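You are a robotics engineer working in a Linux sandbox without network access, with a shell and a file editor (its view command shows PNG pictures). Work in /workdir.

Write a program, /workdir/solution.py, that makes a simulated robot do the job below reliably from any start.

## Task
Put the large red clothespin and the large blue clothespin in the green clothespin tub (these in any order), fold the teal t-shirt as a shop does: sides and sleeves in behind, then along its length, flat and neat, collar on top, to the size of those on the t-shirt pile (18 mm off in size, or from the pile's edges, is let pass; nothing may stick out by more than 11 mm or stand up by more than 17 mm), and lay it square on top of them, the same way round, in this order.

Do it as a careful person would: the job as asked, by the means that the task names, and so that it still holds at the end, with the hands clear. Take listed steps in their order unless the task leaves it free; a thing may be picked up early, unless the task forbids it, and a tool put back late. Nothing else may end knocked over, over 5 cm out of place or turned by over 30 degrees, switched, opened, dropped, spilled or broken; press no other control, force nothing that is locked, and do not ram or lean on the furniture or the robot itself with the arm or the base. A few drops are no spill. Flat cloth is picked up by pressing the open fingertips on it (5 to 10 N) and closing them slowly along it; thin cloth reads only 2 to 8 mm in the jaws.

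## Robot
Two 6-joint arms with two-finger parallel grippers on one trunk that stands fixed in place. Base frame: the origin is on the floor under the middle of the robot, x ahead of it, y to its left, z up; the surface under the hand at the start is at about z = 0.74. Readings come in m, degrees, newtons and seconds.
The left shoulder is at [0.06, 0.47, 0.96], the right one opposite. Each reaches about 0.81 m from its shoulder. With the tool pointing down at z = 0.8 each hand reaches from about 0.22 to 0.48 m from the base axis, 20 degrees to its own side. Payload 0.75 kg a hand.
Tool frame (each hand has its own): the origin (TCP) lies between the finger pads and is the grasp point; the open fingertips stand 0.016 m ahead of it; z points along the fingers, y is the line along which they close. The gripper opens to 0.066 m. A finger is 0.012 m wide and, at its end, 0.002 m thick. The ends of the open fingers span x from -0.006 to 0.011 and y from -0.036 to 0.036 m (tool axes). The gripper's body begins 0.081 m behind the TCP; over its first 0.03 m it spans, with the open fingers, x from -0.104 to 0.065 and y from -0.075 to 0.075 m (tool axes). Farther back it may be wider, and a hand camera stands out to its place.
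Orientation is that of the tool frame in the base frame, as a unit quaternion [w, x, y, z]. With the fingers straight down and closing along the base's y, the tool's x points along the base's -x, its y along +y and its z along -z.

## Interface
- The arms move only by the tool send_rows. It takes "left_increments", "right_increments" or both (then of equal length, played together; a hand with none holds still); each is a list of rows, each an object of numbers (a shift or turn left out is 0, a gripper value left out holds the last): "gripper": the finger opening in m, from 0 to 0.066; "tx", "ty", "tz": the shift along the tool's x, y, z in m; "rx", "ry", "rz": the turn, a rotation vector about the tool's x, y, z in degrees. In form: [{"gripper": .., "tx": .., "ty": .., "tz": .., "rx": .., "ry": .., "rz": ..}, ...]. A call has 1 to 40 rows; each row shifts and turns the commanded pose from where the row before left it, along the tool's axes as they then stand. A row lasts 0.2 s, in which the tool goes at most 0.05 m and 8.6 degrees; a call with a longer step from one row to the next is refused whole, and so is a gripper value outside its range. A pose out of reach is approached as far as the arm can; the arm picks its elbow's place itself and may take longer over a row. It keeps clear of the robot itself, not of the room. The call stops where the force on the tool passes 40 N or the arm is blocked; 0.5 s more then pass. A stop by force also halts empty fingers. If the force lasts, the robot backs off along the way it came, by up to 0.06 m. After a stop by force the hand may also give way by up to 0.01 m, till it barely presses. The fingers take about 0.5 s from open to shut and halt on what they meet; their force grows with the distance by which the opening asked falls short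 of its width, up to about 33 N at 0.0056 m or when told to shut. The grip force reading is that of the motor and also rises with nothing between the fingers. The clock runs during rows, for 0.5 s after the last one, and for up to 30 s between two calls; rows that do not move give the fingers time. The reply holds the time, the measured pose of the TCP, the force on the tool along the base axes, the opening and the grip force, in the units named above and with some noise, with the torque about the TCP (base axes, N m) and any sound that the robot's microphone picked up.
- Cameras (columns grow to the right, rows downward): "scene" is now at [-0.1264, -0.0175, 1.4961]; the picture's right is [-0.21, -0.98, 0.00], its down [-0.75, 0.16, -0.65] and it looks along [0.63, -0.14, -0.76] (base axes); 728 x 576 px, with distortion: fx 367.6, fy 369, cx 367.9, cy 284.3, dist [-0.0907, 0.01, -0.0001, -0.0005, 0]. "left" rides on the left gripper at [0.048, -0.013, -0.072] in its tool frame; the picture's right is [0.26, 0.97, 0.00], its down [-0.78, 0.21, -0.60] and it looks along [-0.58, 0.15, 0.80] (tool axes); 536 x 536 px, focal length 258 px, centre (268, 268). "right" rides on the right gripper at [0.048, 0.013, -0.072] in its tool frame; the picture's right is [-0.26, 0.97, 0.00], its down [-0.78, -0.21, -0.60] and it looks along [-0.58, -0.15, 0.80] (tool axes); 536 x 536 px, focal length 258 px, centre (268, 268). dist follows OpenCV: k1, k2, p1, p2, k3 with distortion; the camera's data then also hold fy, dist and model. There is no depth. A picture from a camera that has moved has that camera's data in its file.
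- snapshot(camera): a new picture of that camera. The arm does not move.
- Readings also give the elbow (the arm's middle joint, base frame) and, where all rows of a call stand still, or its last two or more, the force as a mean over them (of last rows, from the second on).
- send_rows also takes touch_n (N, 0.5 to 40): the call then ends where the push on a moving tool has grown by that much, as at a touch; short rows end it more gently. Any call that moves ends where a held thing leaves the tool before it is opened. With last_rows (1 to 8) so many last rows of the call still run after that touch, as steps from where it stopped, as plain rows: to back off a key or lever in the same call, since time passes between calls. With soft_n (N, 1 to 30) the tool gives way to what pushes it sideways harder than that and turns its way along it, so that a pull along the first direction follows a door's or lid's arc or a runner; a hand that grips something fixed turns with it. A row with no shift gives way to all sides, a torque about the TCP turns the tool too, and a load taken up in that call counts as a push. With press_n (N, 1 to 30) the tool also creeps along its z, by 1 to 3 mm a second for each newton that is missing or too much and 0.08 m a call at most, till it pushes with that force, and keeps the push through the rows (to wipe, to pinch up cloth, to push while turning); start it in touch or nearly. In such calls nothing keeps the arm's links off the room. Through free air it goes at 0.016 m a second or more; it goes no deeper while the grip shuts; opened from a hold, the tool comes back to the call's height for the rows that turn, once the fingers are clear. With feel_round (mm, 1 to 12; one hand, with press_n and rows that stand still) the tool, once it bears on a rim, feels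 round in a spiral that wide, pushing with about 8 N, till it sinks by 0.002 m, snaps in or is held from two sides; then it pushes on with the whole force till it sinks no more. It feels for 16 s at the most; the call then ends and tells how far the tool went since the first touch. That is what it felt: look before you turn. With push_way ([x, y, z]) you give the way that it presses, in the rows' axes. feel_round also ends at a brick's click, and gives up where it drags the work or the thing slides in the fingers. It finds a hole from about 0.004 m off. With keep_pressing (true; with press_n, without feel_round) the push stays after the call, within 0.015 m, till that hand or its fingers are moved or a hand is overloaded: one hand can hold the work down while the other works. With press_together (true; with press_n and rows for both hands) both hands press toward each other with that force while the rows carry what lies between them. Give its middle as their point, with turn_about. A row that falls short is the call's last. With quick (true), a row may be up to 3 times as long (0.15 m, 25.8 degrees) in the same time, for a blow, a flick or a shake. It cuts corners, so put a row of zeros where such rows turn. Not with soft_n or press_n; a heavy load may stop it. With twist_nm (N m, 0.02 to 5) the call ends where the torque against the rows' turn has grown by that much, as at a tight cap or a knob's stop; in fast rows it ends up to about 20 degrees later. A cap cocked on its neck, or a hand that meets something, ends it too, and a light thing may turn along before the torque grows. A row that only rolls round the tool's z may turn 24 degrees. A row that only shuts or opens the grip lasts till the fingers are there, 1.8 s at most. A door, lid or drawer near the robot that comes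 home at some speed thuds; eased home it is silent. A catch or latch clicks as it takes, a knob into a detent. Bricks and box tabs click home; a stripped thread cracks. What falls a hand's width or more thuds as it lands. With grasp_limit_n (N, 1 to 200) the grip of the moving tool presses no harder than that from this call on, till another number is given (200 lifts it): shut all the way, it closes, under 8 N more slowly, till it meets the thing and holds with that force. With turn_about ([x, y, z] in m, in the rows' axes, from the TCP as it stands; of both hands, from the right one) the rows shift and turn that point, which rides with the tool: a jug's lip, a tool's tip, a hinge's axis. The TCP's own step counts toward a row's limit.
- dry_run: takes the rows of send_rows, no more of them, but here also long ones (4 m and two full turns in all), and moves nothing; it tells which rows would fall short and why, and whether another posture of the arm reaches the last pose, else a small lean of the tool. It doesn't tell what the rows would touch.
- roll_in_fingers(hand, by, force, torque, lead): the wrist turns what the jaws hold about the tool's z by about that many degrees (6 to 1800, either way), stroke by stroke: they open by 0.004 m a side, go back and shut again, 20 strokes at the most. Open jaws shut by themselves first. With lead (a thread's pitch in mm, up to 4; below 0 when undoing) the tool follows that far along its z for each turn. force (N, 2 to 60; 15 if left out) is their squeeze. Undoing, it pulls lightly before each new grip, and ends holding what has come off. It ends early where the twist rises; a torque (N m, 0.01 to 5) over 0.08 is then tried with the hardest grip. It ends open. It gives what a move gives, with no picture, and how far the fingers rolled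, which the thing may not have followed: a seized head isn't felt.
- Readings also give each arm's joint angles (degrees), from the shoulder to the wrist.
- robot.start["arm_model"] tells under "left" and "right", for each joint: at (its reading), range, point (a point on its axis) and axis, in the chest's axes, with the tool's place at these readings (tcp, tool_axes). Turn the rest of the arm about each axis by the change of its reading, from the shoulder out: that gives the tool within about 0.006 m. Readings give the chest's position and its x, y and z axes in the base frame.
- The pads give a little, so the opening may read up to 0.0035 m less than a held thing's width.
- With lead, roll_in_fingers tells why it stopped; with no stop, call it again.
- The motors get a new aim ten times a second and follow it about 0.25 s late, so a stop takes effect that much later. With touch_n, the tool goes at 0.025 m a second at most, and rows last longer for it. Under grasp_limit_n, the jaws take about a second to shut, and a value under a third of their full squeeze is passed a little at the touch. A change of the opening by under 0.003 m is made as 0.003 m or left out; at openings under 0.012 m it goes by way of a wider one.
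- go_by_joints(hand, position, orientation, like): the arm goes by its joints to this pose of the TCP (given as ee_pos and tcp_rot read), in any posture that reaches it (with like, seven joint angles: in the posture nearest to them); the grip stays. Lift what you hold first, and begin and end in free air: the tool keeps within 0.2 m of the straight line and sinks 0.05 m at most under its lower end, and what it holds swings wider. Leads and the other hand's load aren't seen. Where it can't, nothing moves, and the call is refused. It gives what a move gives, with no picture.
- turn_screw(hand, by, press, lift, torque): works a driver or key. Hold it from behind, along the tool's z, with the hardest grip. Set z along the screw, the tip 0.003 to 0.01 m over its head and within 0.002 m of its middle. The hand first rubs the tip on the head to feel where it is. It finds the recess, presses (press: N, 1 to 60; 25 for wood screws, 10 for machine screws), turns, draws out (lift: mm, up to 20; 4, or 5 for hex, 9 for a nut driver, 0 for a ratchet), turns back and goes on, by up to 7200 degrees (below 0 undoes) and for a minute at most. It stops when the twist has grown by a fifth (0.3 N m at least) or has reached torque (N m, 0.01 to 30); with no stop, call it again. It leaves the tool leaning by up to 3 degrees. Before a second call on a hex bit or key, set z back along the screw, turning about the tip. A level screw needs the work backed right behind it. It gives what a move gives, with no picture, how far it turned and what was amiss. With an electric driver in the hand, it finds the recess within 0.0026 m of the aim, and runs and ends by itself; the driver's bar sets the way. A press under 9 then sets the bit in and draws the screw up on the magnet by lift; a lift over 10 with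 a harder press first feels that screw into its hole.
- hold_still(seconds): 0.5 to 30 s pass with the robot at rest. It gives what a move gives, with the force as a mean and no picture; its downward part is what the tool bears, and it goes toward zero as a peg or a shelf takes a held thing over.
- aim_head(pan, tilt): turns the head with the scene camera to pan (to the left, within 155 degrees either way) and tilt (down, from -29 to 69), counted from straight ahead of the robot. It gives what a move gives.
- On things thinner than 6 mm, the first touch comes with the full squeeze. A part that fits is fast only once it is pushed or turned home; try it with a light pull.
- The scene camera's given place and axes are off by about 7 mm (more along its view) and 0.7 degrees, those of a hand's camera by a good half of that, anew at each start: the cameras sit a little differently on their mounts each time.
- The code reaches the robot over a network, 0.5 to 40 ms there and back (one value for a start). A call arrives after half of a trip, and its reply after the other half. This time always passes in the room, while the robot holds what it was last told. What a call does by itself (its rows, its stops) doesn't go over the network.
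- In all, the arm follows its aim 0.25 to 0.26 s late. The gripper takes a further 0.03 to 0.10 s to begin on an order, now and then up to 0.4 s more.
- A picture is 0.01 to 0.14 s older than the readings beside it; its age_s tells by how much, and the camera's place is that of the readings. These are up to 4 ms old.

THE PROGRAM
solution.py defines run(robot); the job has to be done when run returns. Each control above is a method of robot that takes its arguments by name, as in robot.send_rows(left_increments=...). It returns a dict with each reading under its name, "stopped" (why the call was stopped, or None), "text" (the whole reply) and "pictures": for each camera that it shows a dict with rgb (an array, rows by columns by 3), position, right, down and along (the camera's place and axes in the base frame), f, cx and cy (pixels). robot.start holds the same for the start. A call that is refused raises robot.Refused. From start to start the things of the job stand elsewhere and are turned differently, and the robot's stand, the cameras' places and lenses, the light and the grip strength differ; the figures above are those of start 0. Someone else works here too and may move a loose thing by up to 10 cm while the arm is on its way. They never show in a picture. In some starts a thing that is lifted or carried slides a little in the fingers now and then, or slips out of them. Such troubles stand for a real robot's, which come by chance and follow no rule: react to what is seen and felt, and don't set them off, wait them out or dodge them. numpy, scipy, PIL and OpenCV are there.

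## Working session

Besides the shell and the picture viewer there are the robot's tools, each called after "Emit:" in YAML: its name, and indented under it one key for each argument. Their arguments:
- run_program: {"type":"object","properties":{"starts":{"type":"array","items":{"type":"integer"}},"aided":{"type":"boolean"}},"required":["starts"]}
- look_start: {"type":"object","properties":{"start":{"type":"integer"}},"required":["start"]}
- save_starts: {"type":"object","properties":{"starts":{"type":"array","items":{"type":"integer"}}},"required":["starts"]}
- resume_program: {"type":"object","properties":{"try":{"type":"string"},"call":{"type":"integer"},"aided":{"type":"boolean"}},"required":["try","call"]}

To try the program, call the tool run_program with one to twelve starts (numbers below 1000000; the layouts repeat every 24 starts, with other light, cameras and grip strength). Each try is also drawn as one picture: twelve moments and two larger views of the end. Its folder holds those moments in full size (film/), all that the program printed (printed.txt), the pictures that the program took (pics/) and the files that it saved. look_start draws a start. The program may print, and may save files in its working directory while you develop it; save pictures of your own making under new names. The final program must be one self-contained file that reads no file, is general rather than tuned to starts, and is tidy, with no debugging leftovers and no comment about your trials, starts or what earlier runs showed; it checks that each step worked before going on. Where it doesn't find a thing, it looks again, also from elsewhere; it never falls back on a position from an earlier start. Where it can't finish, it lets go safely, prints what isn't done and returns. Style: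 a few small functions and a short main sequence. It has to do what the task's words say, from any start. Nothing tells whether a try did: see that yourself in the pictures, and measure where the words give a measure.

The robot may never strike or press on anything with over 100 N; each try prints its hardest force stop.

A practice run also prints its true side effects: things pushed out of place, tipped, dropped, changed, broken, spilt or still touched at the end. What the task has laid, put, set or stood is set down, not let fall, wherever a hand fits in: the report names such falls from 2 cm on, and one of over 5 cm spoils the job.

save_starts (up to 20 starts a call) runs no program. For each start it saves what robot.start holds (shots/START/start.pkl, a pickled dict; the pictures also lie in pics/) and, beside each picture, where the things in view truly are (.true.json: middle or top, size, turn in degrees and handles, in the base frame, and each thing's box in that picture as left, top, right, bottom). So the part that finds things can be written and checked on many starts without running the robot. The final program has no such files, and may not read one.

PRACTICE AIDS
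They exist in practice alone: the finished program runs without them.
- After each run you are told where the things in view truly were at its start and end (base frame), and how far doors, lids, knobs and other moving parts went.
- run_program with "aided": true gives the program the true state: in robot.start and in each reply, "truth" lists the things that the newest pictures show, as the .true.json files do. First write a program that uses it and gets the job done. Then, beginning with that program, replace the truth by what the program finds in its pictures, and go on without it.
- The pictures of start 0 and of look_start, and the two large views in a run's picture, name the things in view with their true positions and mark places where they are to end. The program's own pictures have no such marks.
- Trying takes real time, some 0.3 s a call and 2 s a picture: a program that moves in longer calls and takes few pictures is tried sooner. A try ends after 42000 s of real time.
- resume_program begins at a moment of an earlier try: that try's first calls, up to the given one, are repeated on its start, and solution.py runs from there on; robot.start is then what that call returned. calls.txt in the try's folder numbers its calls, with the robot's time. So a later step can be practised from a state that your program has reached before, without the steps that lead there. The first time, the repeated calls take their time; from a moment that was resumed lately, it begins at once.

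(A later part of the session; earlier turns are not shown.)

View /tmp/all0.png

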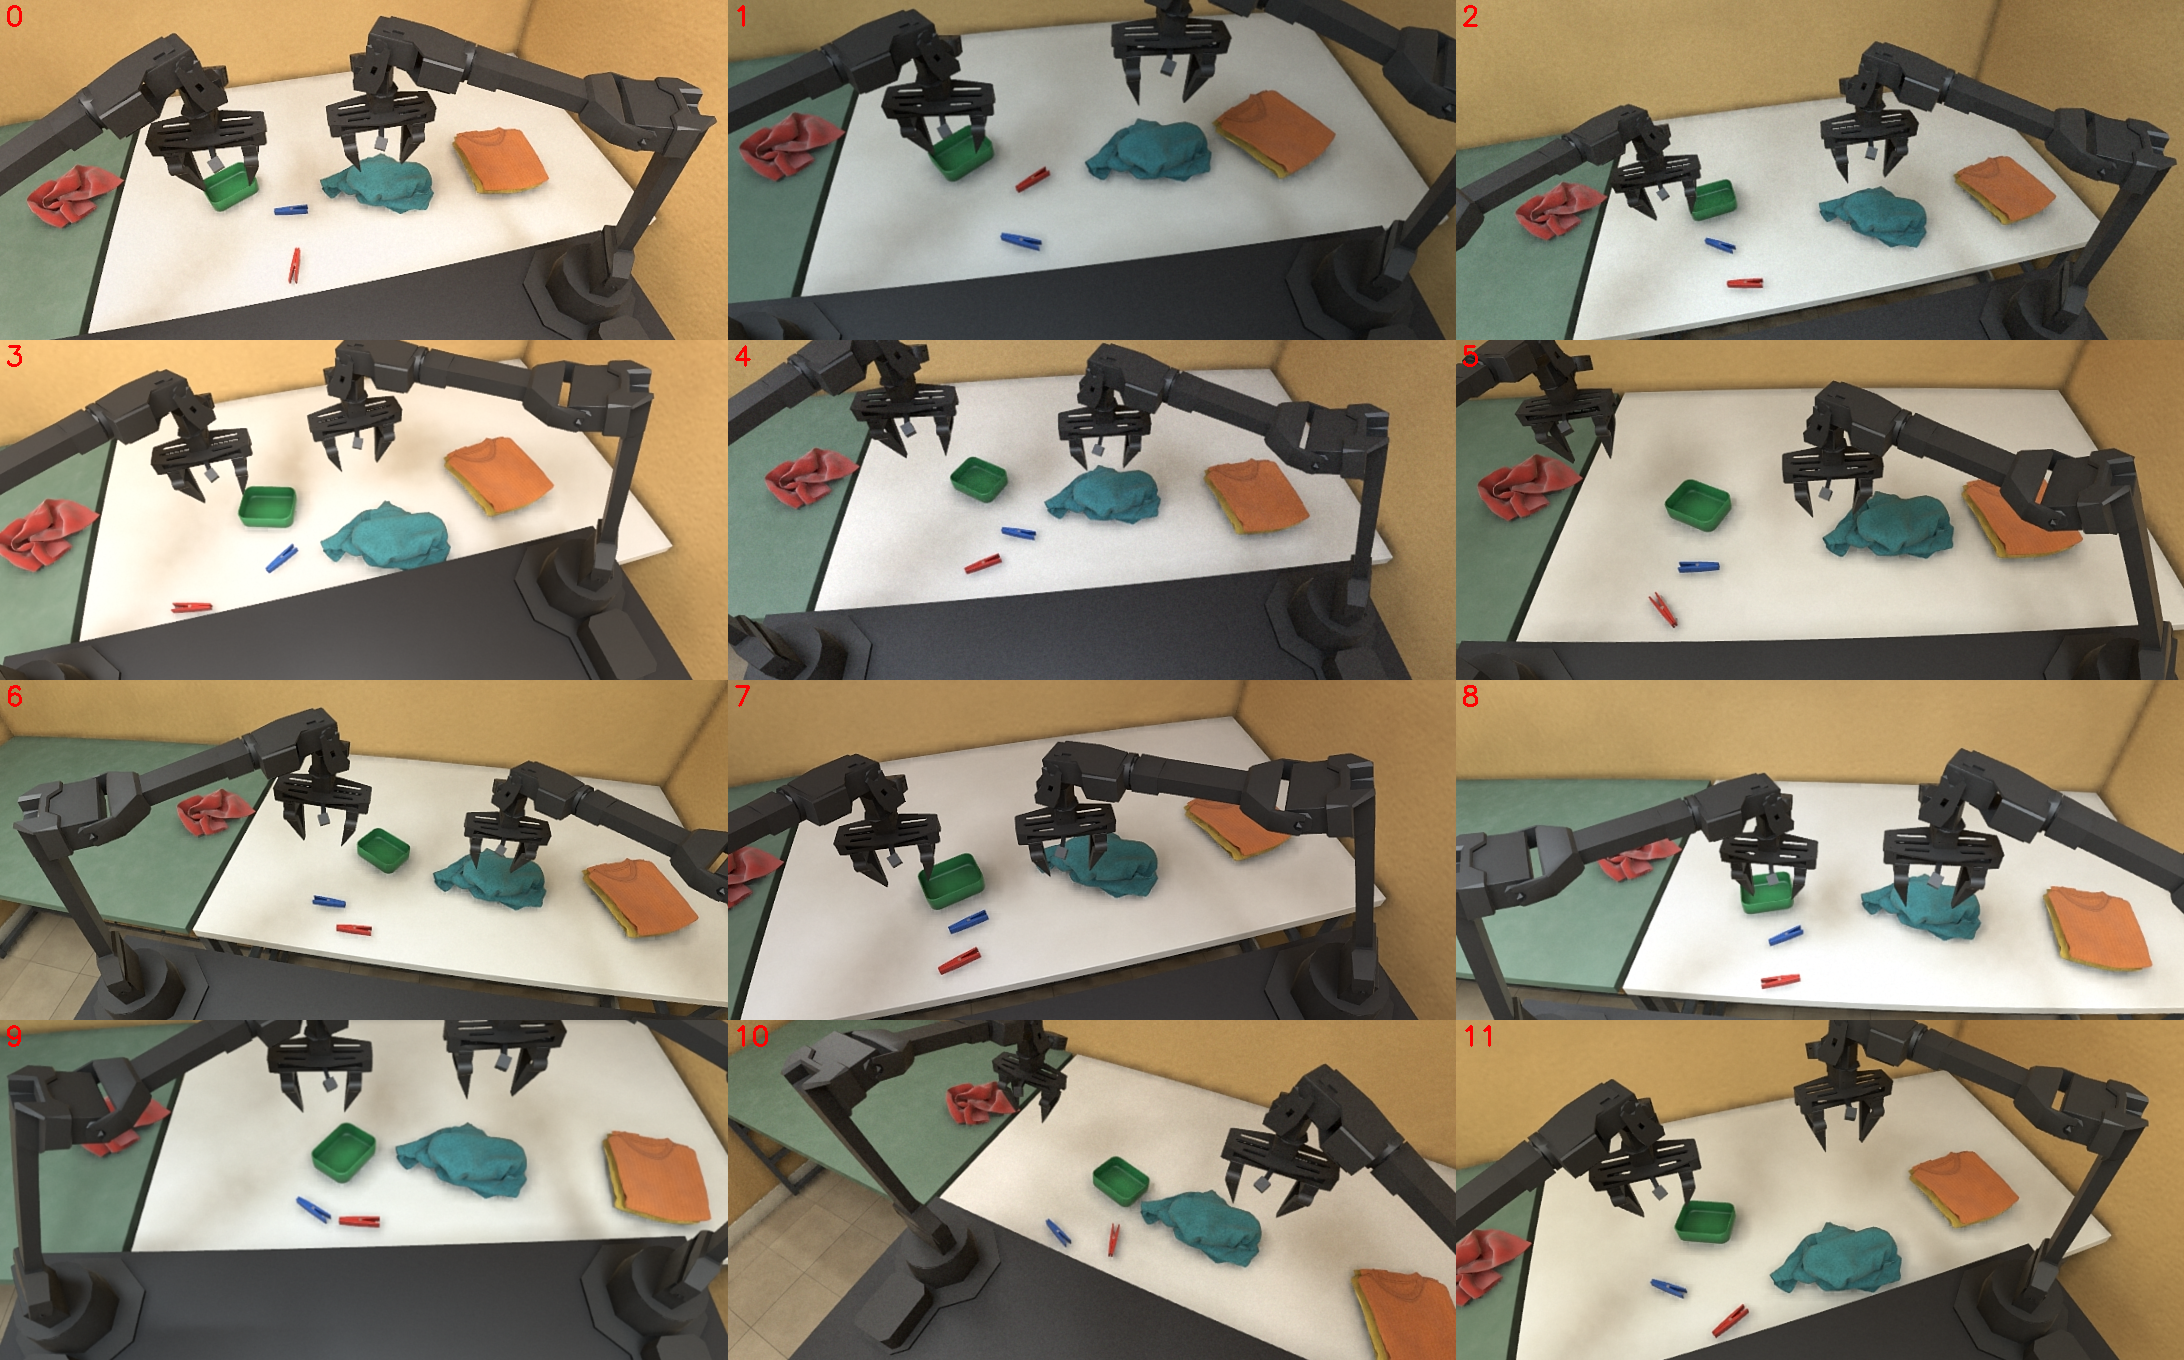

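View /tmp/all1.png

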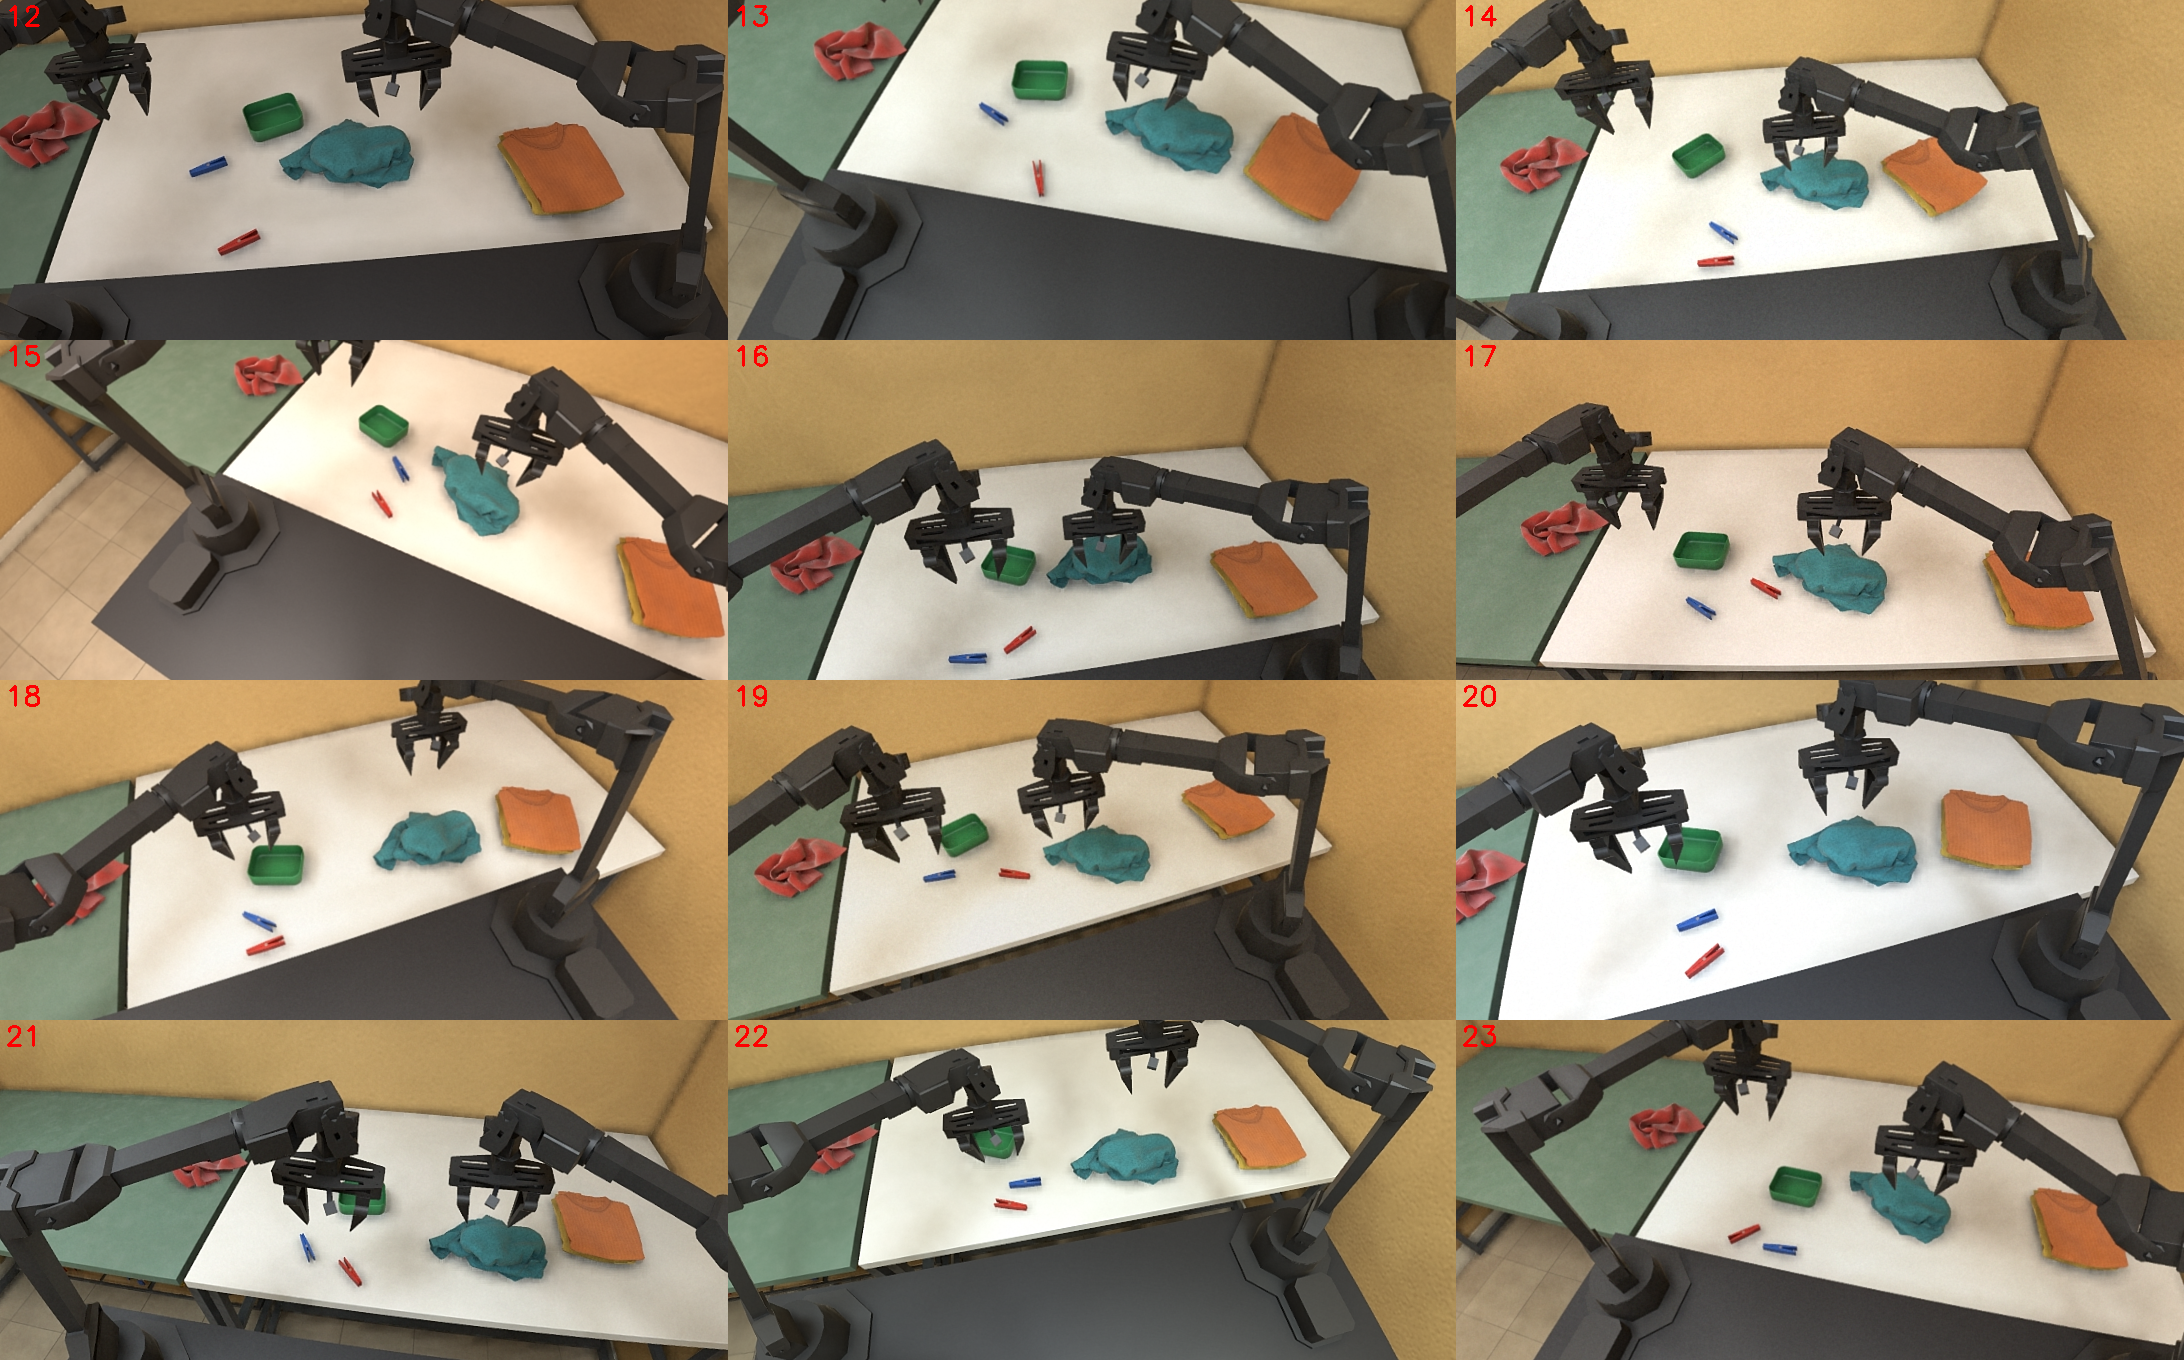

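```bash
mkdir -p /workdir/dev; cd /workdir; cat > dev/lib0.py <<'EOF'
import time, pickle
import numpy as np, cv2
from scipy.spatial.transform import Rotation as Rot, Slerp

def quat_rot(q):
    return Rot.from_quat([q[1], q[2], q[3], q[0]])

def down(yaw=0.0):
    return Rot.from_euler('z', yaw, degrees=True) * Rot.from_matrix(np.diag([-1.0, 1.0, -1.0]))

class Arms:
    def __init__(s, robot):
        s.robot = robot; s.last = robot.start; s.t0 = time.time(); s.n = 0
        s.cmd = {h: s.pose(h) for h in ('left', 'right')}
    def pose(s, h):
        return np.array(s.last[h + '_ee_pos']), quat_rot(s.last[h + '_tcp_rot'])
    def rows(s, h, p, R, n, grip=None):
        p0, R0 = s.cmd[h]
        rv = (R0.inv() * R).as_rotvec()
        out = []
        for i in range(n):
            Ri = R0 * Rot.from_rotvec(rv * i / n)
            d = Ri.inv().apply((np.array(p) - p0) / n); r = np.degrees(rv / n)
            row = dict(tx=d[0], ty=d[1], tz=d[2], rx=r[0], ry=r[1], rz=r[2])
            if grip is not None: row['gripper'] = grip
            out.append({k: float(v) for k, v in row.items()})
        s.cmd[h] = (np.array(p, float), R)
        return out
    def go(s, step=0.04, grip=None, kw={}, n=None, **tg):
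        if n is None:
            n = 1
            for h, (p, R) in tg.items():
                n = max(n, int(np.ceil(np.linalg.norm(np.array(p) - s.cmd[h][0]) / step)), int(np.ceil(np.degrees((s.cmd[h][1].inv() * R).magnitude()) / 8)))
        a = {h + '_increments': s.rows(h, p, R, n, grip) for h, (p, R) in tg.items()}
        s.last = s.robot.send_rows(**a, **kw); s.report(tg)
        return s.last
    def report(s, hs):
        s.n += 1
        for h in hs:
            p, R = s.pose(h)
            print(f"#{s.n} t={s.last['t']} real={time.time()-s.t0:.0f} {h} cmd={np.round(s.cmd[h][0],4)} err={np.round((p-s.cmd[h][0])*1000,1)} rot={np.round(np.degrees((R*s.cmd[h][1].inv()).as_rotvec()),1)} F={s.last[h+'_wrist_force']} w={s.last[h+'_grip_width']} gf={s.last[h+'_gripper_force']} stop={s.last['stopped']} pics={list(s.last['pictures'])}")
    def snap(s, cam):
        r = s.robot.snapshot(camera=cam)
        for t in r.get('truth', []):
            if 'teal' in t['name']: print('   TRUTH', t)
        return r
EOF
cat dev/lib0.py > solution.py; cat >> solution.py <<'EOF'

def run(robot):
    A = Arms(robot)
    print(robot.start.get('truth'))
    A.go(left=([0.30, 0.40, 1.05], down(0)), right=([0.30, -0.35, 1.05], down(0)))
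    print(A.last['text'])
    A.go(left=A.cmd['left'], right=A.cmd['right'])
    A.go(left=A.cmd['left'], right=A.cmd['right'])
    r = robot.aim_head(pan=-10, tilt=55); print(r['text'], list(r['pictures']))
    r = A.snap('scene'); print(r['text'], r.keys())
    A.go(right=([0.40, -0.17, 0.95], down(0)))
    A.snap('right')
    A.go(right=([0.33, -0.50, 0.95], down(0)))
    A.snap('right')
    A.go(right=([0.50, -0.05, 0.85], down(0)))
    A.snap('right')
    A.go(right=([0.505, -0.045, 0.78], down(0)))
    A.snap('right')
    A.go(right=([0.505, -0.045, 0.755], down(0)), step=0.01)
    A.snap('right')
    A.go(right=A.cmd['right'], grip=0.0, n=5)
    A.snap('right')
    A.go(right=([0.40, -0.1, 1.0], down(0)))
    A.snap('scene')
    A.go(right=([0.40, -0.1, 1.25], down(0)))
    A.snap('scene')
    A.snap('right')
    A.go(right=A.cmd['right'], n=5)
    A.snap('scene')
EOF
```

```text
(no output)
```

Emit:
run_program:
  starts: [0]
  aided: true

```text
start 0: the program ran to its end; ended at 21 s after 24 calls; force stops 0; side effects: none; picture: runs/004_start0/film.png
truly, at the start (base frame, m): large red clothespin middle [0.292, 0.067, 0.748], turned 167.0 degrees; peg tub top [0.553, 0.215, 0.744], turned -64.0 degrees; large blue clothespin middle [0.448, 0.064, 0.748], turned -96.0 degrees; teal t-shirt middle [0.483, -0.173, 0.768], its own corners (two of the hem, then the upper outer ends) [[0.485, -0.216, 0.743], [0.425, -0.2, 0.741], [0.506, -0.033, 0.741], [0.524, -0.251, 0.745]], the middle of its top edge [0.539, -0.223, 0.742], 22% lying open
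truly, at the end (base frame, m): large red clothespin middle [0.292, 0.067, 0.748], turned 167.0 degrees; peg tub top [0.553, 0.215, 0.744], turned -64.0 degrees; large blue clothespin middle [0.448, 0.064, 0.748], turned -96.0 degrees; teal t-shirt middle [0.483, -0.173, 0.768], its own corners (two of the hem, then the upper outer ends) [[0.485, -0.216, 0.743], [0.425, -0.2, 0.741], [0.505, -0.032, 0.741], [0.524, -0.252, 0.745]], the middle of its top edge [0.539, -0.223, 0.742], 22% lying open; green clothespin tub middle [0.553, 0.215, 0.76], turned -64.0 degrees
485, -0.216, 0.743], [0.425, -0.2, 0.741], [0.506, -0.033, 0.741], [0.524, -0.251, 0.745]], 'lies_open': 0.22, 'neck': [0.539, -0.223, 0.742]}
#9 t=16.3 real=35 right cmd=[ 0.505 -0.045  0.755] err=[ -5.6 -13.8  26.6] rot=[0.1 0.6 0. ] F=[-11.0, -10.3, 0.8] w=0.0 gf=25.8 stop=None pics=[]
   TRUTH {'name': 'teal t-shirt', 'centre': [0.483, -0.173, 0.768], 'corners': [[0.382, -0.202, 0.742], [0.463, -0.311, 0.766], [0.597, -0.217, 0.742], [0.515, -0.023, 0.751]], 'top_z': 0.818, 'own_corners': [[0.485, -0.216, 0.743], [0.425, -0.2, 0.741], [0.506, -0.033, 0.741], [0.524, -0.252, 0.745]], 'lies_open': 0.22, 'neck': [0.539, -0.223, 0.742]}
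#10 t=18.2 real=45 right cmd=[ 0.4 -0.1  1. ] err=[ -3.5 -15.5  18.2] rot=[-0.2  0.8  0.1] F=[6.6, 5.4, 0.0] w=0.0 gf=25.7 stop=None pics=[]
   TRUTH {'name': 'teal t-shirt', 'centre': [0.483, -0.173, 0.768], 'corners': [[0.382, -0.202, 0.742], [0.463, -0.311, 0.766], [0.597, -0.217, 0.742], [0.506, -0.023, 0.759]], 'top_z': 0.818, 'own_corners': [[0.485, -0.216, 0.743], [0.425, -0.2, 0.741], [0.505, -0.032, 0.741], [0.524, -0.252, 0.745]], 'lies_open': 0.22, 'neck': [0.539, -0.223, 0.742]}
#11 t=19.5 real=46 right cmd=[ 0.4  -0.1   1.25] err=[  -6.   -16.7 -127.5] rot=[0.5 0.1 0.1] F=[-4.4, -4.0, -2.5] w=0.0 gf=26.7 stop=None pics=[]
   TRUTH {'name': 'teal t-shirt', 'centre': [0.483, -0.173, 0.768], 'corners': [[0.382, -0.202, 0.742], [0.463, -0.311, 0.766], [0.597, -0.217, 0.742], [0.506, -0.023, 0.759]], 'top_z': 0.818, 'own_corners': [[0.485, -0.216, 0.743], [0.425, -0.2, 0.741], [0.505, -0.032, 0.741], [0.524, -0.252, 0.745]], 'lies_open': 0.22, 'neck': [0.539, -0.223, 0.742]}
   TRUTH {'name': 'teal t-shirt', 'centre': [0.483, -0.173, 0.768], 'corners': [[0.382, -0.202, 0.742], [0.463, -0.311, 0.766], [0.597, -0.217, 0.742], [0.506, -0.023, 0.759]], 'top_z': 0.818, 'own_corners': [[0.485, -0.216, 0.743], [0.425, -0.2, 0.741], [0.505, -0.032, 0.741], [0.524, -0.252, 0.745]], 'lies_open': 0.22, 'neck': [0.539, -0.223, 0.742]}
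#12 t=21.0 real=48 right cmd=[ 0.4  -0.1   1.25] err=[  -6.1  -16.7 -127. ] rot=[0.6 0.  0.1] F=[-2.5, -4.2, -1.0] w=0.0 gf=25.8 stop=None pics=[]
   TRUTH {'name': 'teal t-shirt', 'centre': [0.483, -0.173, 0.768], 'corners': [[0.382, -0.202, 0.742], [0.463, -0.311, 0.766], [0.597, -0.217, 0.742], [0.506, -0.023, 0.759]], 'top_z': 0.818, 'own_corners': [[0.485, -0.216, 0.743], [0.425, -0.2, 0.741], [0.505, -0.032, 0.741], [0.524, -0.252, 0.745]], 'lies_open': 0.22, 'neck': [0.539, -0.223, 0.742]}
```

```bash
cd /workdir; ls runs/004_start0 runs/004_start0/pics; cat runs/004_start0/calls.txt; grep -v TRUTH runs/004_start0/printed.txt | cut -c1-260
```

```text
runs/004_start0:
calls.txt
film
film.png
pics
printed.txt
solution.py

runs/004_start0/pics:
000_left.json
000_left.png
000_right.json
000_right.png
000_scene.json
000_scene.png
005_scene.json
005_scene.png
007_right.json
007_right.png
009_right.json
009_right.png
012_right.json
012_right.png
014_right.json
014_right.png
016_right.json
016_right.png
018_right.json
018_right.png
021_scene.json
021_scene.png
023_scene.json
023_scene.png
024_right.json
024_right.png
026_scene.json
026_scene.png
1 2.1 s send_rows
2 2.9 s send_rows
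3 3.6 s send_rows
4 4.6 s aim_head
5 4.6 s snapshot
6 6.4 s send_rows
7 6.4 s snapshot
8 8.7 s send_rows
9 8.7 s snapshot
10 12.1 s send_rows
11 12.1 s snapshot
12 13.1 s send_rows
13 13.1 s snapshot
14 13.8 s send_rows
15 13.8 s snapshot
16 16.3 s send_rows
17 16.3 s snapshot
18 18.2 s send_rows
19 18.2 s snapshot
20 19.5 s send_rows
21 19.5 s snapshot
22 19.5 s snapshot
23 21.0 s send_rows
24 21.0 s snapshot
[{'name': 'large red clothespin', 'centre': [0.292, 0.067, 0.748], 'size': [0.084, 0.018, 0.016], 'yaw': 167.0, 'tilt': 0, 'foot_top_z': [0.74, 0.756]}, {'name': 'peg tub', 'top': [0.553, 0.215, 0.744], 'size': [0.124, 0.094], 'yaw': -64.0}, {'name': 'large bl
#1 t=2.1 real=1 left cmd=[0.3  0.4  1.05] err=[ 0.2 -0.4 -1.3] rot=[-0.3  0.6  0.1] F=[5.7, -2.1, 3.6] w=0.066 gf=0.0 stop=None pics=[]
#1 t=2.1 real=1 right cmd=[ 0.3  -0.35  1.05] err=[ 2.6  2.9 -0.6] rot=[0.5 0.3 0. ] F=[5.9, 3.6, 2.8] w=0.066 gf=0.1 stop=None pics=[]
t: 2.1
left_ee_pos: [0.3002, 0.3996, 1.0487]
left_tcp_rot: [-0.005, -0.001, 1.0, -0.003]
left_wrist_force: [5.7, -2.1, 3.6]
left_moment: [0.07, 0.09, 0.11]
left_grip_width: 0.066
left_gripper_force: 0.0
left_joint angles: [15.9, -20.2, 0.0, 112.9, 0.6, 87.8, 16.0]
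left_elbow: [0.0139, 0.483, 1.2619]
right_ee_pos: [0.3026, -0.3471, 1.0494]
right_tcp_rot: [-0.003, 0.0, 1.0, 0.004]
right_wrist_force: [5.9, 3.6, 2.8]
right_moment: [-0.16, 0.06, -0.06]
right_grip_width: 0.066
right_gripper_force: 0.1
right_joint angles: [26.4, -16.3, 0.0, 109.3, 0.6, 87.2, 26.4]
right_elbow: [0.036, -0.4821, 1.2651]
left joints allow a turn about the tool's z of: [190.0, -160.0]
right joints allow a turn about the tool's z of: [150.0, -200.0]
chest position: [-0.0, -0.0001, 0.9601]
chest axes: [[1.0, 0.0, 0.0], [0.0, 1.0, 0.0], [0.0, 0.0, 1.0]]
head pan, tilt: [-12.3, 49.8]
#2 t=2.9 real=2 left cmd=[0.3  0.4  1.05] err=[-0.1 -0.4 -1.8] rot=[-0.5  0.6  0. ] F=[7.0, -3.1, 2.6] w=0.066 gf=0.0 stop=None pics=[]
#2 t=2.9 real=2 right cmd=[ 0.3  -0.35  1.05] err=[ 2.5  2.7 -0.7] rot=[0.6 0.5 0. ] F=[5.0, 4.8, 4.6] w=0.066 gf=0.0 stop=None pics=[]
#3 t=3.6 real=2 left cmd=[0.3  0.4  1.05] err=[ 0.1 -0.4 -2.2] rot=[-0.5  0.6  0. ] F=[5.3, -2.4, 2.5] w=0.066 gf=0.1 stop=None pics=[]
#3 t=3.6 real=2 right cmd=[ 0.3  -0.35  1.05] err=[ 2.5  2.7 -0.7] rot=[0.6 0.5 0. ] F=[5.2, 3.0, 3.5] w=0.066 gf=0.0 stop=None pics=[]
t: 4.6
left_ee_pos: [0.3001, 0.3996, 1.0477]
left_tcp_rot: [-0.005, 0.0, 1.0, -0.004]
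left_wrist_force: [4.6, -3.7, 2.4]
left_moment: [0.04, 0.05, 0.11]
left_grip_width: 0.066
left_gripper_force: 0.1
left_joint angles: [15.8, -20.2, 0.0, 113.0, 0.6, 87.7, 15.8]
left_elbow: [0.0139, 0.483, 1.2619]
right_ee_pos: [0.3024, -0.3474, 1.0492]
right_tcp_rot: [-0.004, 0.0, 1.0, 0.005]
right_wrist_force: [5.0, 3.5, 3.8]
right_moment: [-0.07, 0.05, -0.12]
right_grip_width: 0.066
right_gripper_force: 0.0
right_joint angles: [26.3, -16.4, 0.0, 109.4, 0.8, 87.2, 26.2]
right_elbow: [0.0349, -0.482, 1.2649]
chest position: [-0.0, -0.0001, 0.9601]
chest axes: [[1.0, 0.0, 0.0], [0.0, 1.0, 0.0], [0.0, 0.0, 1.0]]
head pan, tilt: [-10.0, 55.0] []
taken dict_keys(['stopped', 'text', 'taken', 'truth', 'pictures'])
#4 t=6.4 real=4 right cmd=[ 0.4  -0.17  0.95] err=[-2.7 -3.8 -1.9] rot=[0.2 0.8 0.2] F=[-6.8, -6.9, -2.1] w=0.066 gf=0.1 stop=None pics=[]
#5 t=8.7 real=6 right cmd=[ 0.33 -0.5   0.95] err=[ 0.3  0.  -4.3] rot=[ 1.1  0.7 -0.2] F=[6.4, -0.7, 0.8] w=0.066 gf=0.1 stop=None pics=[]
#6 t=12.1 real=8 right cmd=[ 0.5  -0.05  0.85] err=[ -2.2 -11.9   4.6] rot=[0.6 0.3 0.2] F=[-4.6, -4.4, 2.1] w=0.066 gf=0.1 stop=None pics=[]
#7 t=13.1 real=12 right cmd=[ 0.505 -0.045  0.78 ] err=[ -3.9 -12.3   6.3] rot=[ 0.7 -0.1  0.2] F=[2.2, 1.2, 3.3] w=0.066 gf=0.1 stop=None pics=[]
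#8 t=13.8 real=17 right cmd=[ 0.505 -0.045  0.755] err=[ -3.6 -12.   31. ] rot=[ 0.8 -0.2  0.2] F=[2.5, 1.6, 2.5] w=0.066 gf=0.0 stop=None pics=[]
#9 t=16.3 real=35 right cmd=[ 0.505 -0.045  0.755] err=[ -5.6 -13.8  26.6] rot=[0.1 0.6 0. ] F=[-11.0, -10.3, 0.8] w=0.0 gf=25.8 stop=None pics=[]
#10 t=18.2 real=45 right cmd=[ 0.4 -0.1  1. ] err=[ -3.5 -15.5  18.2] rot=[-0.2  0.8  0.1] F=[6.6, 5.4, 0.0] w=0.0 gf=25.7 stop=None pics=[]
#11 t=19.5 real=46 right cmd=[ 0.4  -0.1   1.25] err=[  -6.   -16.7 -127.5] rot=[0.5 0.1 0.1] F=[-4.4, -4.0, -2.5] w=0.0 gf=26.7 stop=None pics=[]
#12 t=21.0 real=48 right cmd=[ 0.4  -0.1   1.25] err=[  -6.1  -16.7 -127. ] rot=[0.6 0.  0.1] F=[-2.5, -4.2, -1.0] w=0.0 gf=25.8 stop=None pics=[]
```

View /workdir/runs/004_start0/film.png

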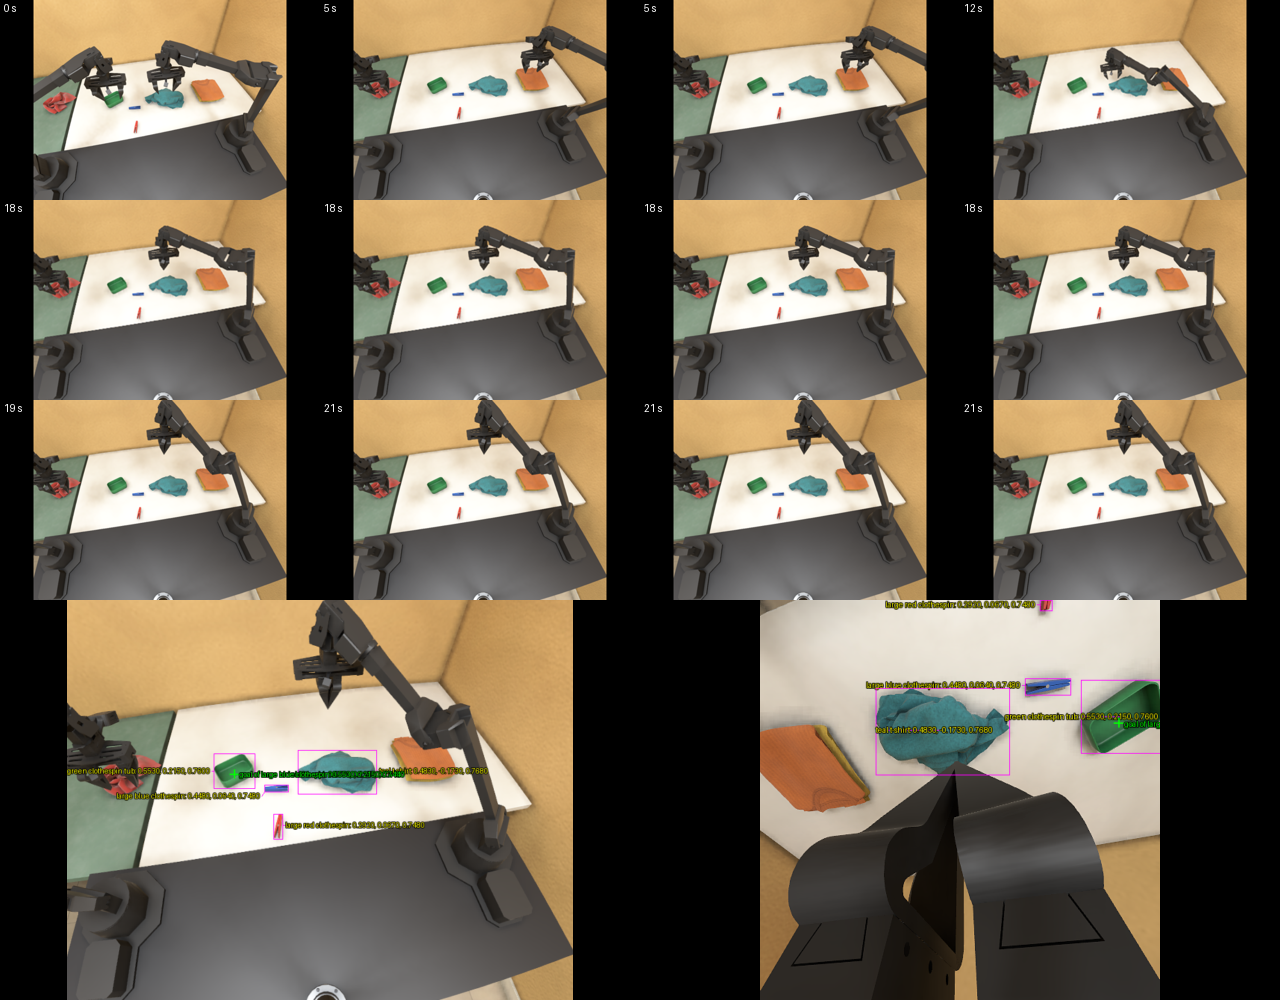

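```bash
cd /workdir; which gcc g++ cc clang rustc; python3 -m pip list 2>/dev/null; cat > dev/mont.py <<'EOF'
import sys, cv2, numpy as np, glob, os
def mont(files, out, cols=3, scale=1.0, crop=None):
    ims=[]
    for f in files:
        im=cv2.imread(f)
        if crop and 'scene' in f: im=im[crop[1]:crop[3],crop[0]:crop[2]]
        im=cv2.resize(im,None,fx=scale,fy=scale,interpolation=cv2.INTER_AREA if scale<1 else cv2.INTER_CUBIC)
        cv2.putText(im,os.path.basename(f)[:-4],(4,16),0,0.5,(255,0,255),1)
        ims.append(im)
    H=max(i.shape[0] for i in ims); W=max(i.shape[1] for i in ims)
    ims=[cv2.copyMakeBorder(i,0,H-i.shape[0],0,W-i.shape[1],0) for i in ims]
    while len(ims)%cols: ims.append(np.zeros((H,W,3),np.uint8))
    cv2.imwrite(out,np.vstack([np.hstack(ims[k:k+cols]) for k in range(0,len(ims),cols)]))
if __name__=='__main__':
    cols=int(sys.argv[1]); scale=float(sys.argv[2]); mont(sys.argv[3:],'/tmp/m.png',cols,scale)
EOF
python3 dev/mont.py 3 1 runs/004_start0/pics/0{07,09,12,14,16,18}_right.png
```

```text
which: no gcc in (/usr/local/sbin:/usr/local/bin:/usr/sbin:/usr/bin:/sbin:/bin)
which: no g++ in (/usr/local/sbin:/usr/local/bin:/usr/sbin:/usr/bin:/sbin:/bin)
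which: no cc in (/usr/local/sbin:/usr/local/bin:/usr/sbin:/usr/bin:/sbin:/bin)
which: no clang in (/usr/local/sbin:/usr/local/bin:/usr/sbin:/usr/bin:/sbin:/bin)
which: no rustc in (/usr/local/sbin:/usr/local/bin:/usr/sbin:/usr/bin:/sbin:/bin)
```

View /tmp/m.png

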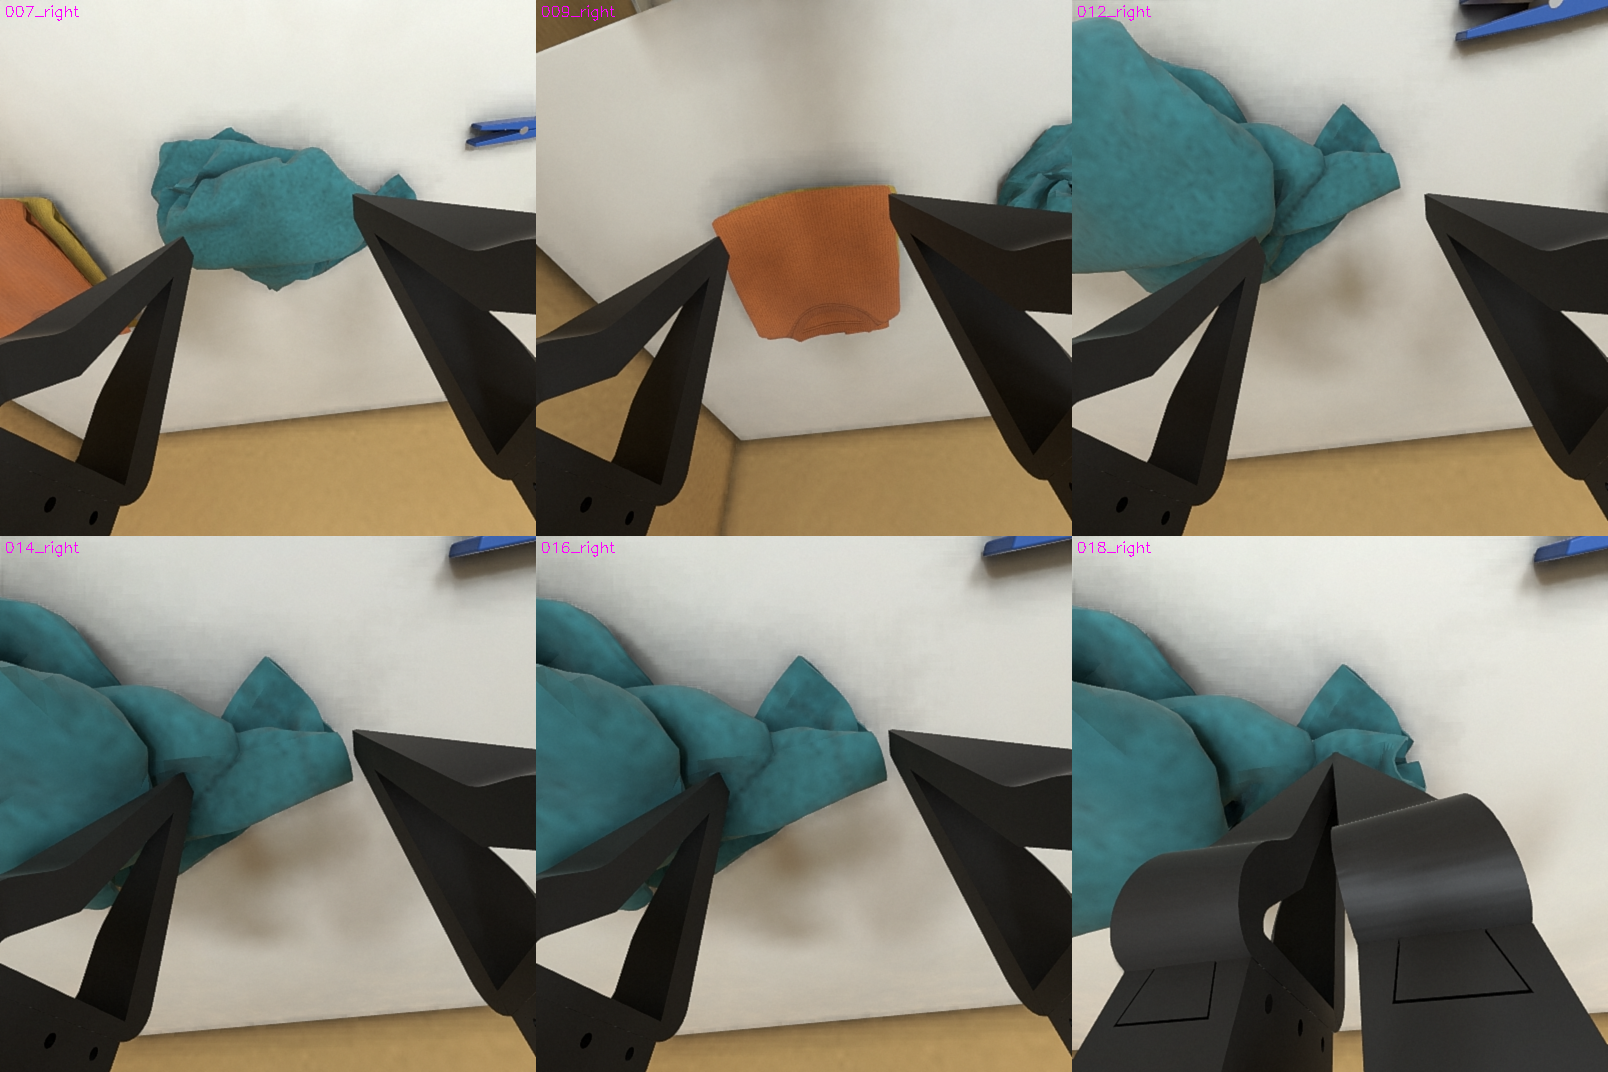

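```bash
cd /workdir; cat >> dev/lib0.py <<'EOF'

SH = {'left': np.array([0.06, 0.47, 0.96]), 'right': np.array([0.06, -0.47, 0.96])}
def tilted(yaw, tilt):
    return Rot.from_euler('z', yaw, degrees=True) * Rot.from_euler('y', -tilt, degrees=True) * down(0)
def radial(h, p):
    d = np.array(p)[:2] - SH[h][:2]
    return np.degrees(np.arctan2(d[1], d[0]))
def short(r):
    return ' | '.join(l for l in r['text'].split('\n') if not any(l.startswith(k) for k in ('left_', 'right_', 'chest', 'head', 'left joints', 'right joints', 't:')))
EOF
cat dev/lib0.py > solution.py; cat >> solution.py <<'EOF'

def run(robot):
    A = Arms(robot)
    def sync(h): A.cmd[h] = (A.pose(h)[0], A.cmd[h][1])
    A.go(left=([0.30, 0.30, 0.9], down(0)), right=([0.30, -0.30, 0.9], down(0)))
    for i in range(8):
        A.go(left=(A.cmd['left'][0] + [0.001, 0, 0], down(0)))
    for i in range(8):
        A.go(left=(A.cmd['left'][0] - [0.001, 0, 0], down(0)))
    for h, p, R in [('left', [0.30, 0.30], down(0)), ('left', [0.25, -0.05], tilted(-70, 20)), ('right', [0.28, -0.3], down(0)), ('right', [0.25, -0.05], down(0)), ('right', [0.25, -0.05], down(90)), ('right', [0.66, -0.3], tilted(15, 30)), ('right', [0.66, -0.07], tilted(35, 45))]:
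        print('---', h, p)
        A.go(**{h: (p + [0.92], R)})
        A.snap(h)
        A.go(**{h: (p + [0.80], R)}); print(short(A.last))
        A.snap(h)
        A.go(**{h: (p + [0.745], R)}, step=0.005, kw=dict(touch_n=5)); print(short(A.last))
        A.snap(h); A.snap('scene')
        sync(h)
        A.go(**{h: A.cmd[h]}, n=5, kw=dict(press_n=6)); print(short(A.last))
        sync(h)
        A.go(**{h: (p + [0.92], R)})
        if h == 'left': A.go(left=([0.30, 0.30, 0.95], down(0)))
    for p, R in [([0.4, -0.1, 1.3], tilted(45, 80)), ([0.4, 0.0, 1.4], tilted(55, 90)), ([0.35, 0.0, 1.5], tilted(55, 110)), ([0.22, -0.2, 0.9], down(0)), ([0.22, -0.2, 0.78], down(0)), ([0.18, -0.2, 0.78], down(0)), ([0.18, -0.2, 0.78], tilted(0, -20))]:
        A.go(right=(p, R)); print(short(A.last), A.last['right_joint angles']); A.snap('scene')
    r = robot.dry_run(right_increments=[dict(tz=-0.2), dict(tx=-0.8)]); print(r)
EOF
```

```text
(no output)
```

Emit:
run_program:
  starts: [0]
  aided: true

```text
start 0: the program ran to its end; ended at 87 s after 97 calls; force stops 0; side effects: none; picture: runs/005_start0/film.png
truly, at the start (base frame, m): large red clothespin middle [0.292, 0.067, 0.748], turned 167.0 degrees; peg tub top [0.553, 0.215, 0.744], turned -64.0 degrees; large blue clothespin middle [0.448, 0.064, 0.748], turned -96.0 degrees; teal t-shirt middle [0.483, -0.173, 0.768], its own corners (two of the hem, then the upper outer ends) [[0.485, -0.216, 0.743], [0.425, -0.2, 0.741], [0.506, -0.033, 0.741], [0.524, -0.251, 0.745]], the middle of its top edge [0.539, -0.223, 0.742], 22% lying open
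truly, at the end (base frame, m): large red clothespin middle [0.292, 0.067, 0.748], turned 167.0 degrees; peg tub top [0.553, 0.215, 0.744], turned -64.0 degrees; large blue clothespin middle [0.448, 0.064, 0.748], turned -96.0 degrees; teal t-shirt middle [0.483, -0.173, 0.768], its own corners (two of the hem, then the upper outer ends) [[0.485, -0.216, 0.743], [0.425, -0.2, 0.741], [0.506, -0.033, 0.741], [0.524, -0.251, 0.745]], the middle of its top edge [0.539, -0.223, 0.742], 22% lying open; green clothespin tub middle [0.553, 0.215, 0.76], turned -64.0 degrees; folded orange t-shirt middle [0.491, -0.525, 0.771], turned -92.0 degrees; folded yellow t-shirt middle [0.5, -0.524, 0.75], turned -95.0 degrees
degrees) [61.9, 17.4, 0.0, 129.8, -0.2, 31.9, 62.1]
   TRUTH {'name': 'teal t-shirt', 'centre': [0.483, -0.173, 0.768], 'corners': [[0.382, -0.202, 0.742], [0.463, -0.311, 0.766], [0.597, -0.217, 0.742], [0.514, -0.021, 0.77]], 'top_z': 0.819, 'own_corners': [[0.485, -0.216, 0.743], [0.425, -0.2, 0.741], [0.506, -0.033, 0.741], [0.524, -0.251, 0.745]], 'lies_open': 0.22, 'neck': [0.539, -0.223, 0.742]}
#61 t=87.1 real=73 right cmd=[ 0.18 -0.2   0.78] err=[24.6  2.7 -0.4] rot=[ 0.5 -0.8 -0.2] F=[-5.0, -4.1, 2.5] w=0.066 gf=0.1 stop=None pics=[]
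 [52.2, 22.7, 0.0, 122.3, 20.8, 48.6, 36.5]
   TRUTH {'name': 'teal t-shirt', 'centre': [0.483, -0.173, 0.768], 'corners': [[0.382, -0.202, 0.742], [0.463, -0.311, 0.766], [0.597, -0.217, 0.742], [0.514, -0.021, 0.77]], 'top_z': 0.819, 'own_corners': [[0.485, -0.216, 0.743], [0.425, -0.2, 0.741], [0.506, -0.033, 0.741], [0.524, -0.251, 0.745]], 'lies_open': 0.22, 'neck': [0.539, -0.223, 0.742]}
{'stopped': None, 'text': 'right hand would fall short: row 2 (row 2: the arm is stretched; short by 0.532 m and 0.0 degrees; no clear posture reaches the last pose from here)', 'right hand would fall short': 'row 2 (row 2: the arm is stretched; short by 0.532 m and 0.0 degrees; no clear posture reaches the last pose from here)', 'truth': [{'name': 'large red clothespin', 'centre': [0.292, 0.067, 0.748], 'size': [0.084, 0.018, 0.016], 'yaw': 167.0, 'tilt': 0, 'foot_top_z': [0.74, 0.756]}, {'name': 'peg tub', 'top': [0.553, 0.215, 0.744], 'size': [0.124, 0.094], 'yaw': -64.0}, {'name': 'large blue clothespin', 'centre': [0.448, 0.064, 0.748], 'size': [0.084, 0.018, 0.016], 'yaw': -96.0, 'tilt': 0, 'foot_top_z': [0.74, 0.756]}, {'name': 'teal t-shirt', 'centre': [0.483, -0.173, 0.768], 'corners': [[0.382, -0.202, 0.742], [0.463, -0.311, 0.766], [0.597, -0.217, 0.742], [0.514, -0.021, 0.77]], 'top_z': 0.819, 'own_corners': [[0.485, -0.216, 0.743], [0.425, -0.2, 0.741], [0.506, -0.033, 0.741], [0.524, -0.251, 0.745]], 'lies_open': 0.22, 'neck': [0.539, -0.223, 0.742]}, {'name': 'green clothespin tub', 'centre': [0.553, 0.215, 0.76], 'size': [0.13, 0.1, 0.04], 'yaw': -64.0, 'tilt': 0, 'foot_top_z': [0.74, 0.78]}, {'name': 'folded orange t-shirt', 'centre': [0.491, -0.525, 0.771], 'size': [0.215, 0.244, 0.021], 'yaw': -92.0, 'tilt': 0, 'foot_top_z': [0.761, 0.781]}, {'name': 'folded yellow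 t-shirt', 'centre': [0.5, -0.524, 0.75], 'size': [0.215, 0.244, 0.021], 'yaw': -95.0, 'tilt': 0, 'foot_top_z': [0.738, 0.762]}], 'pictures': {}}
```

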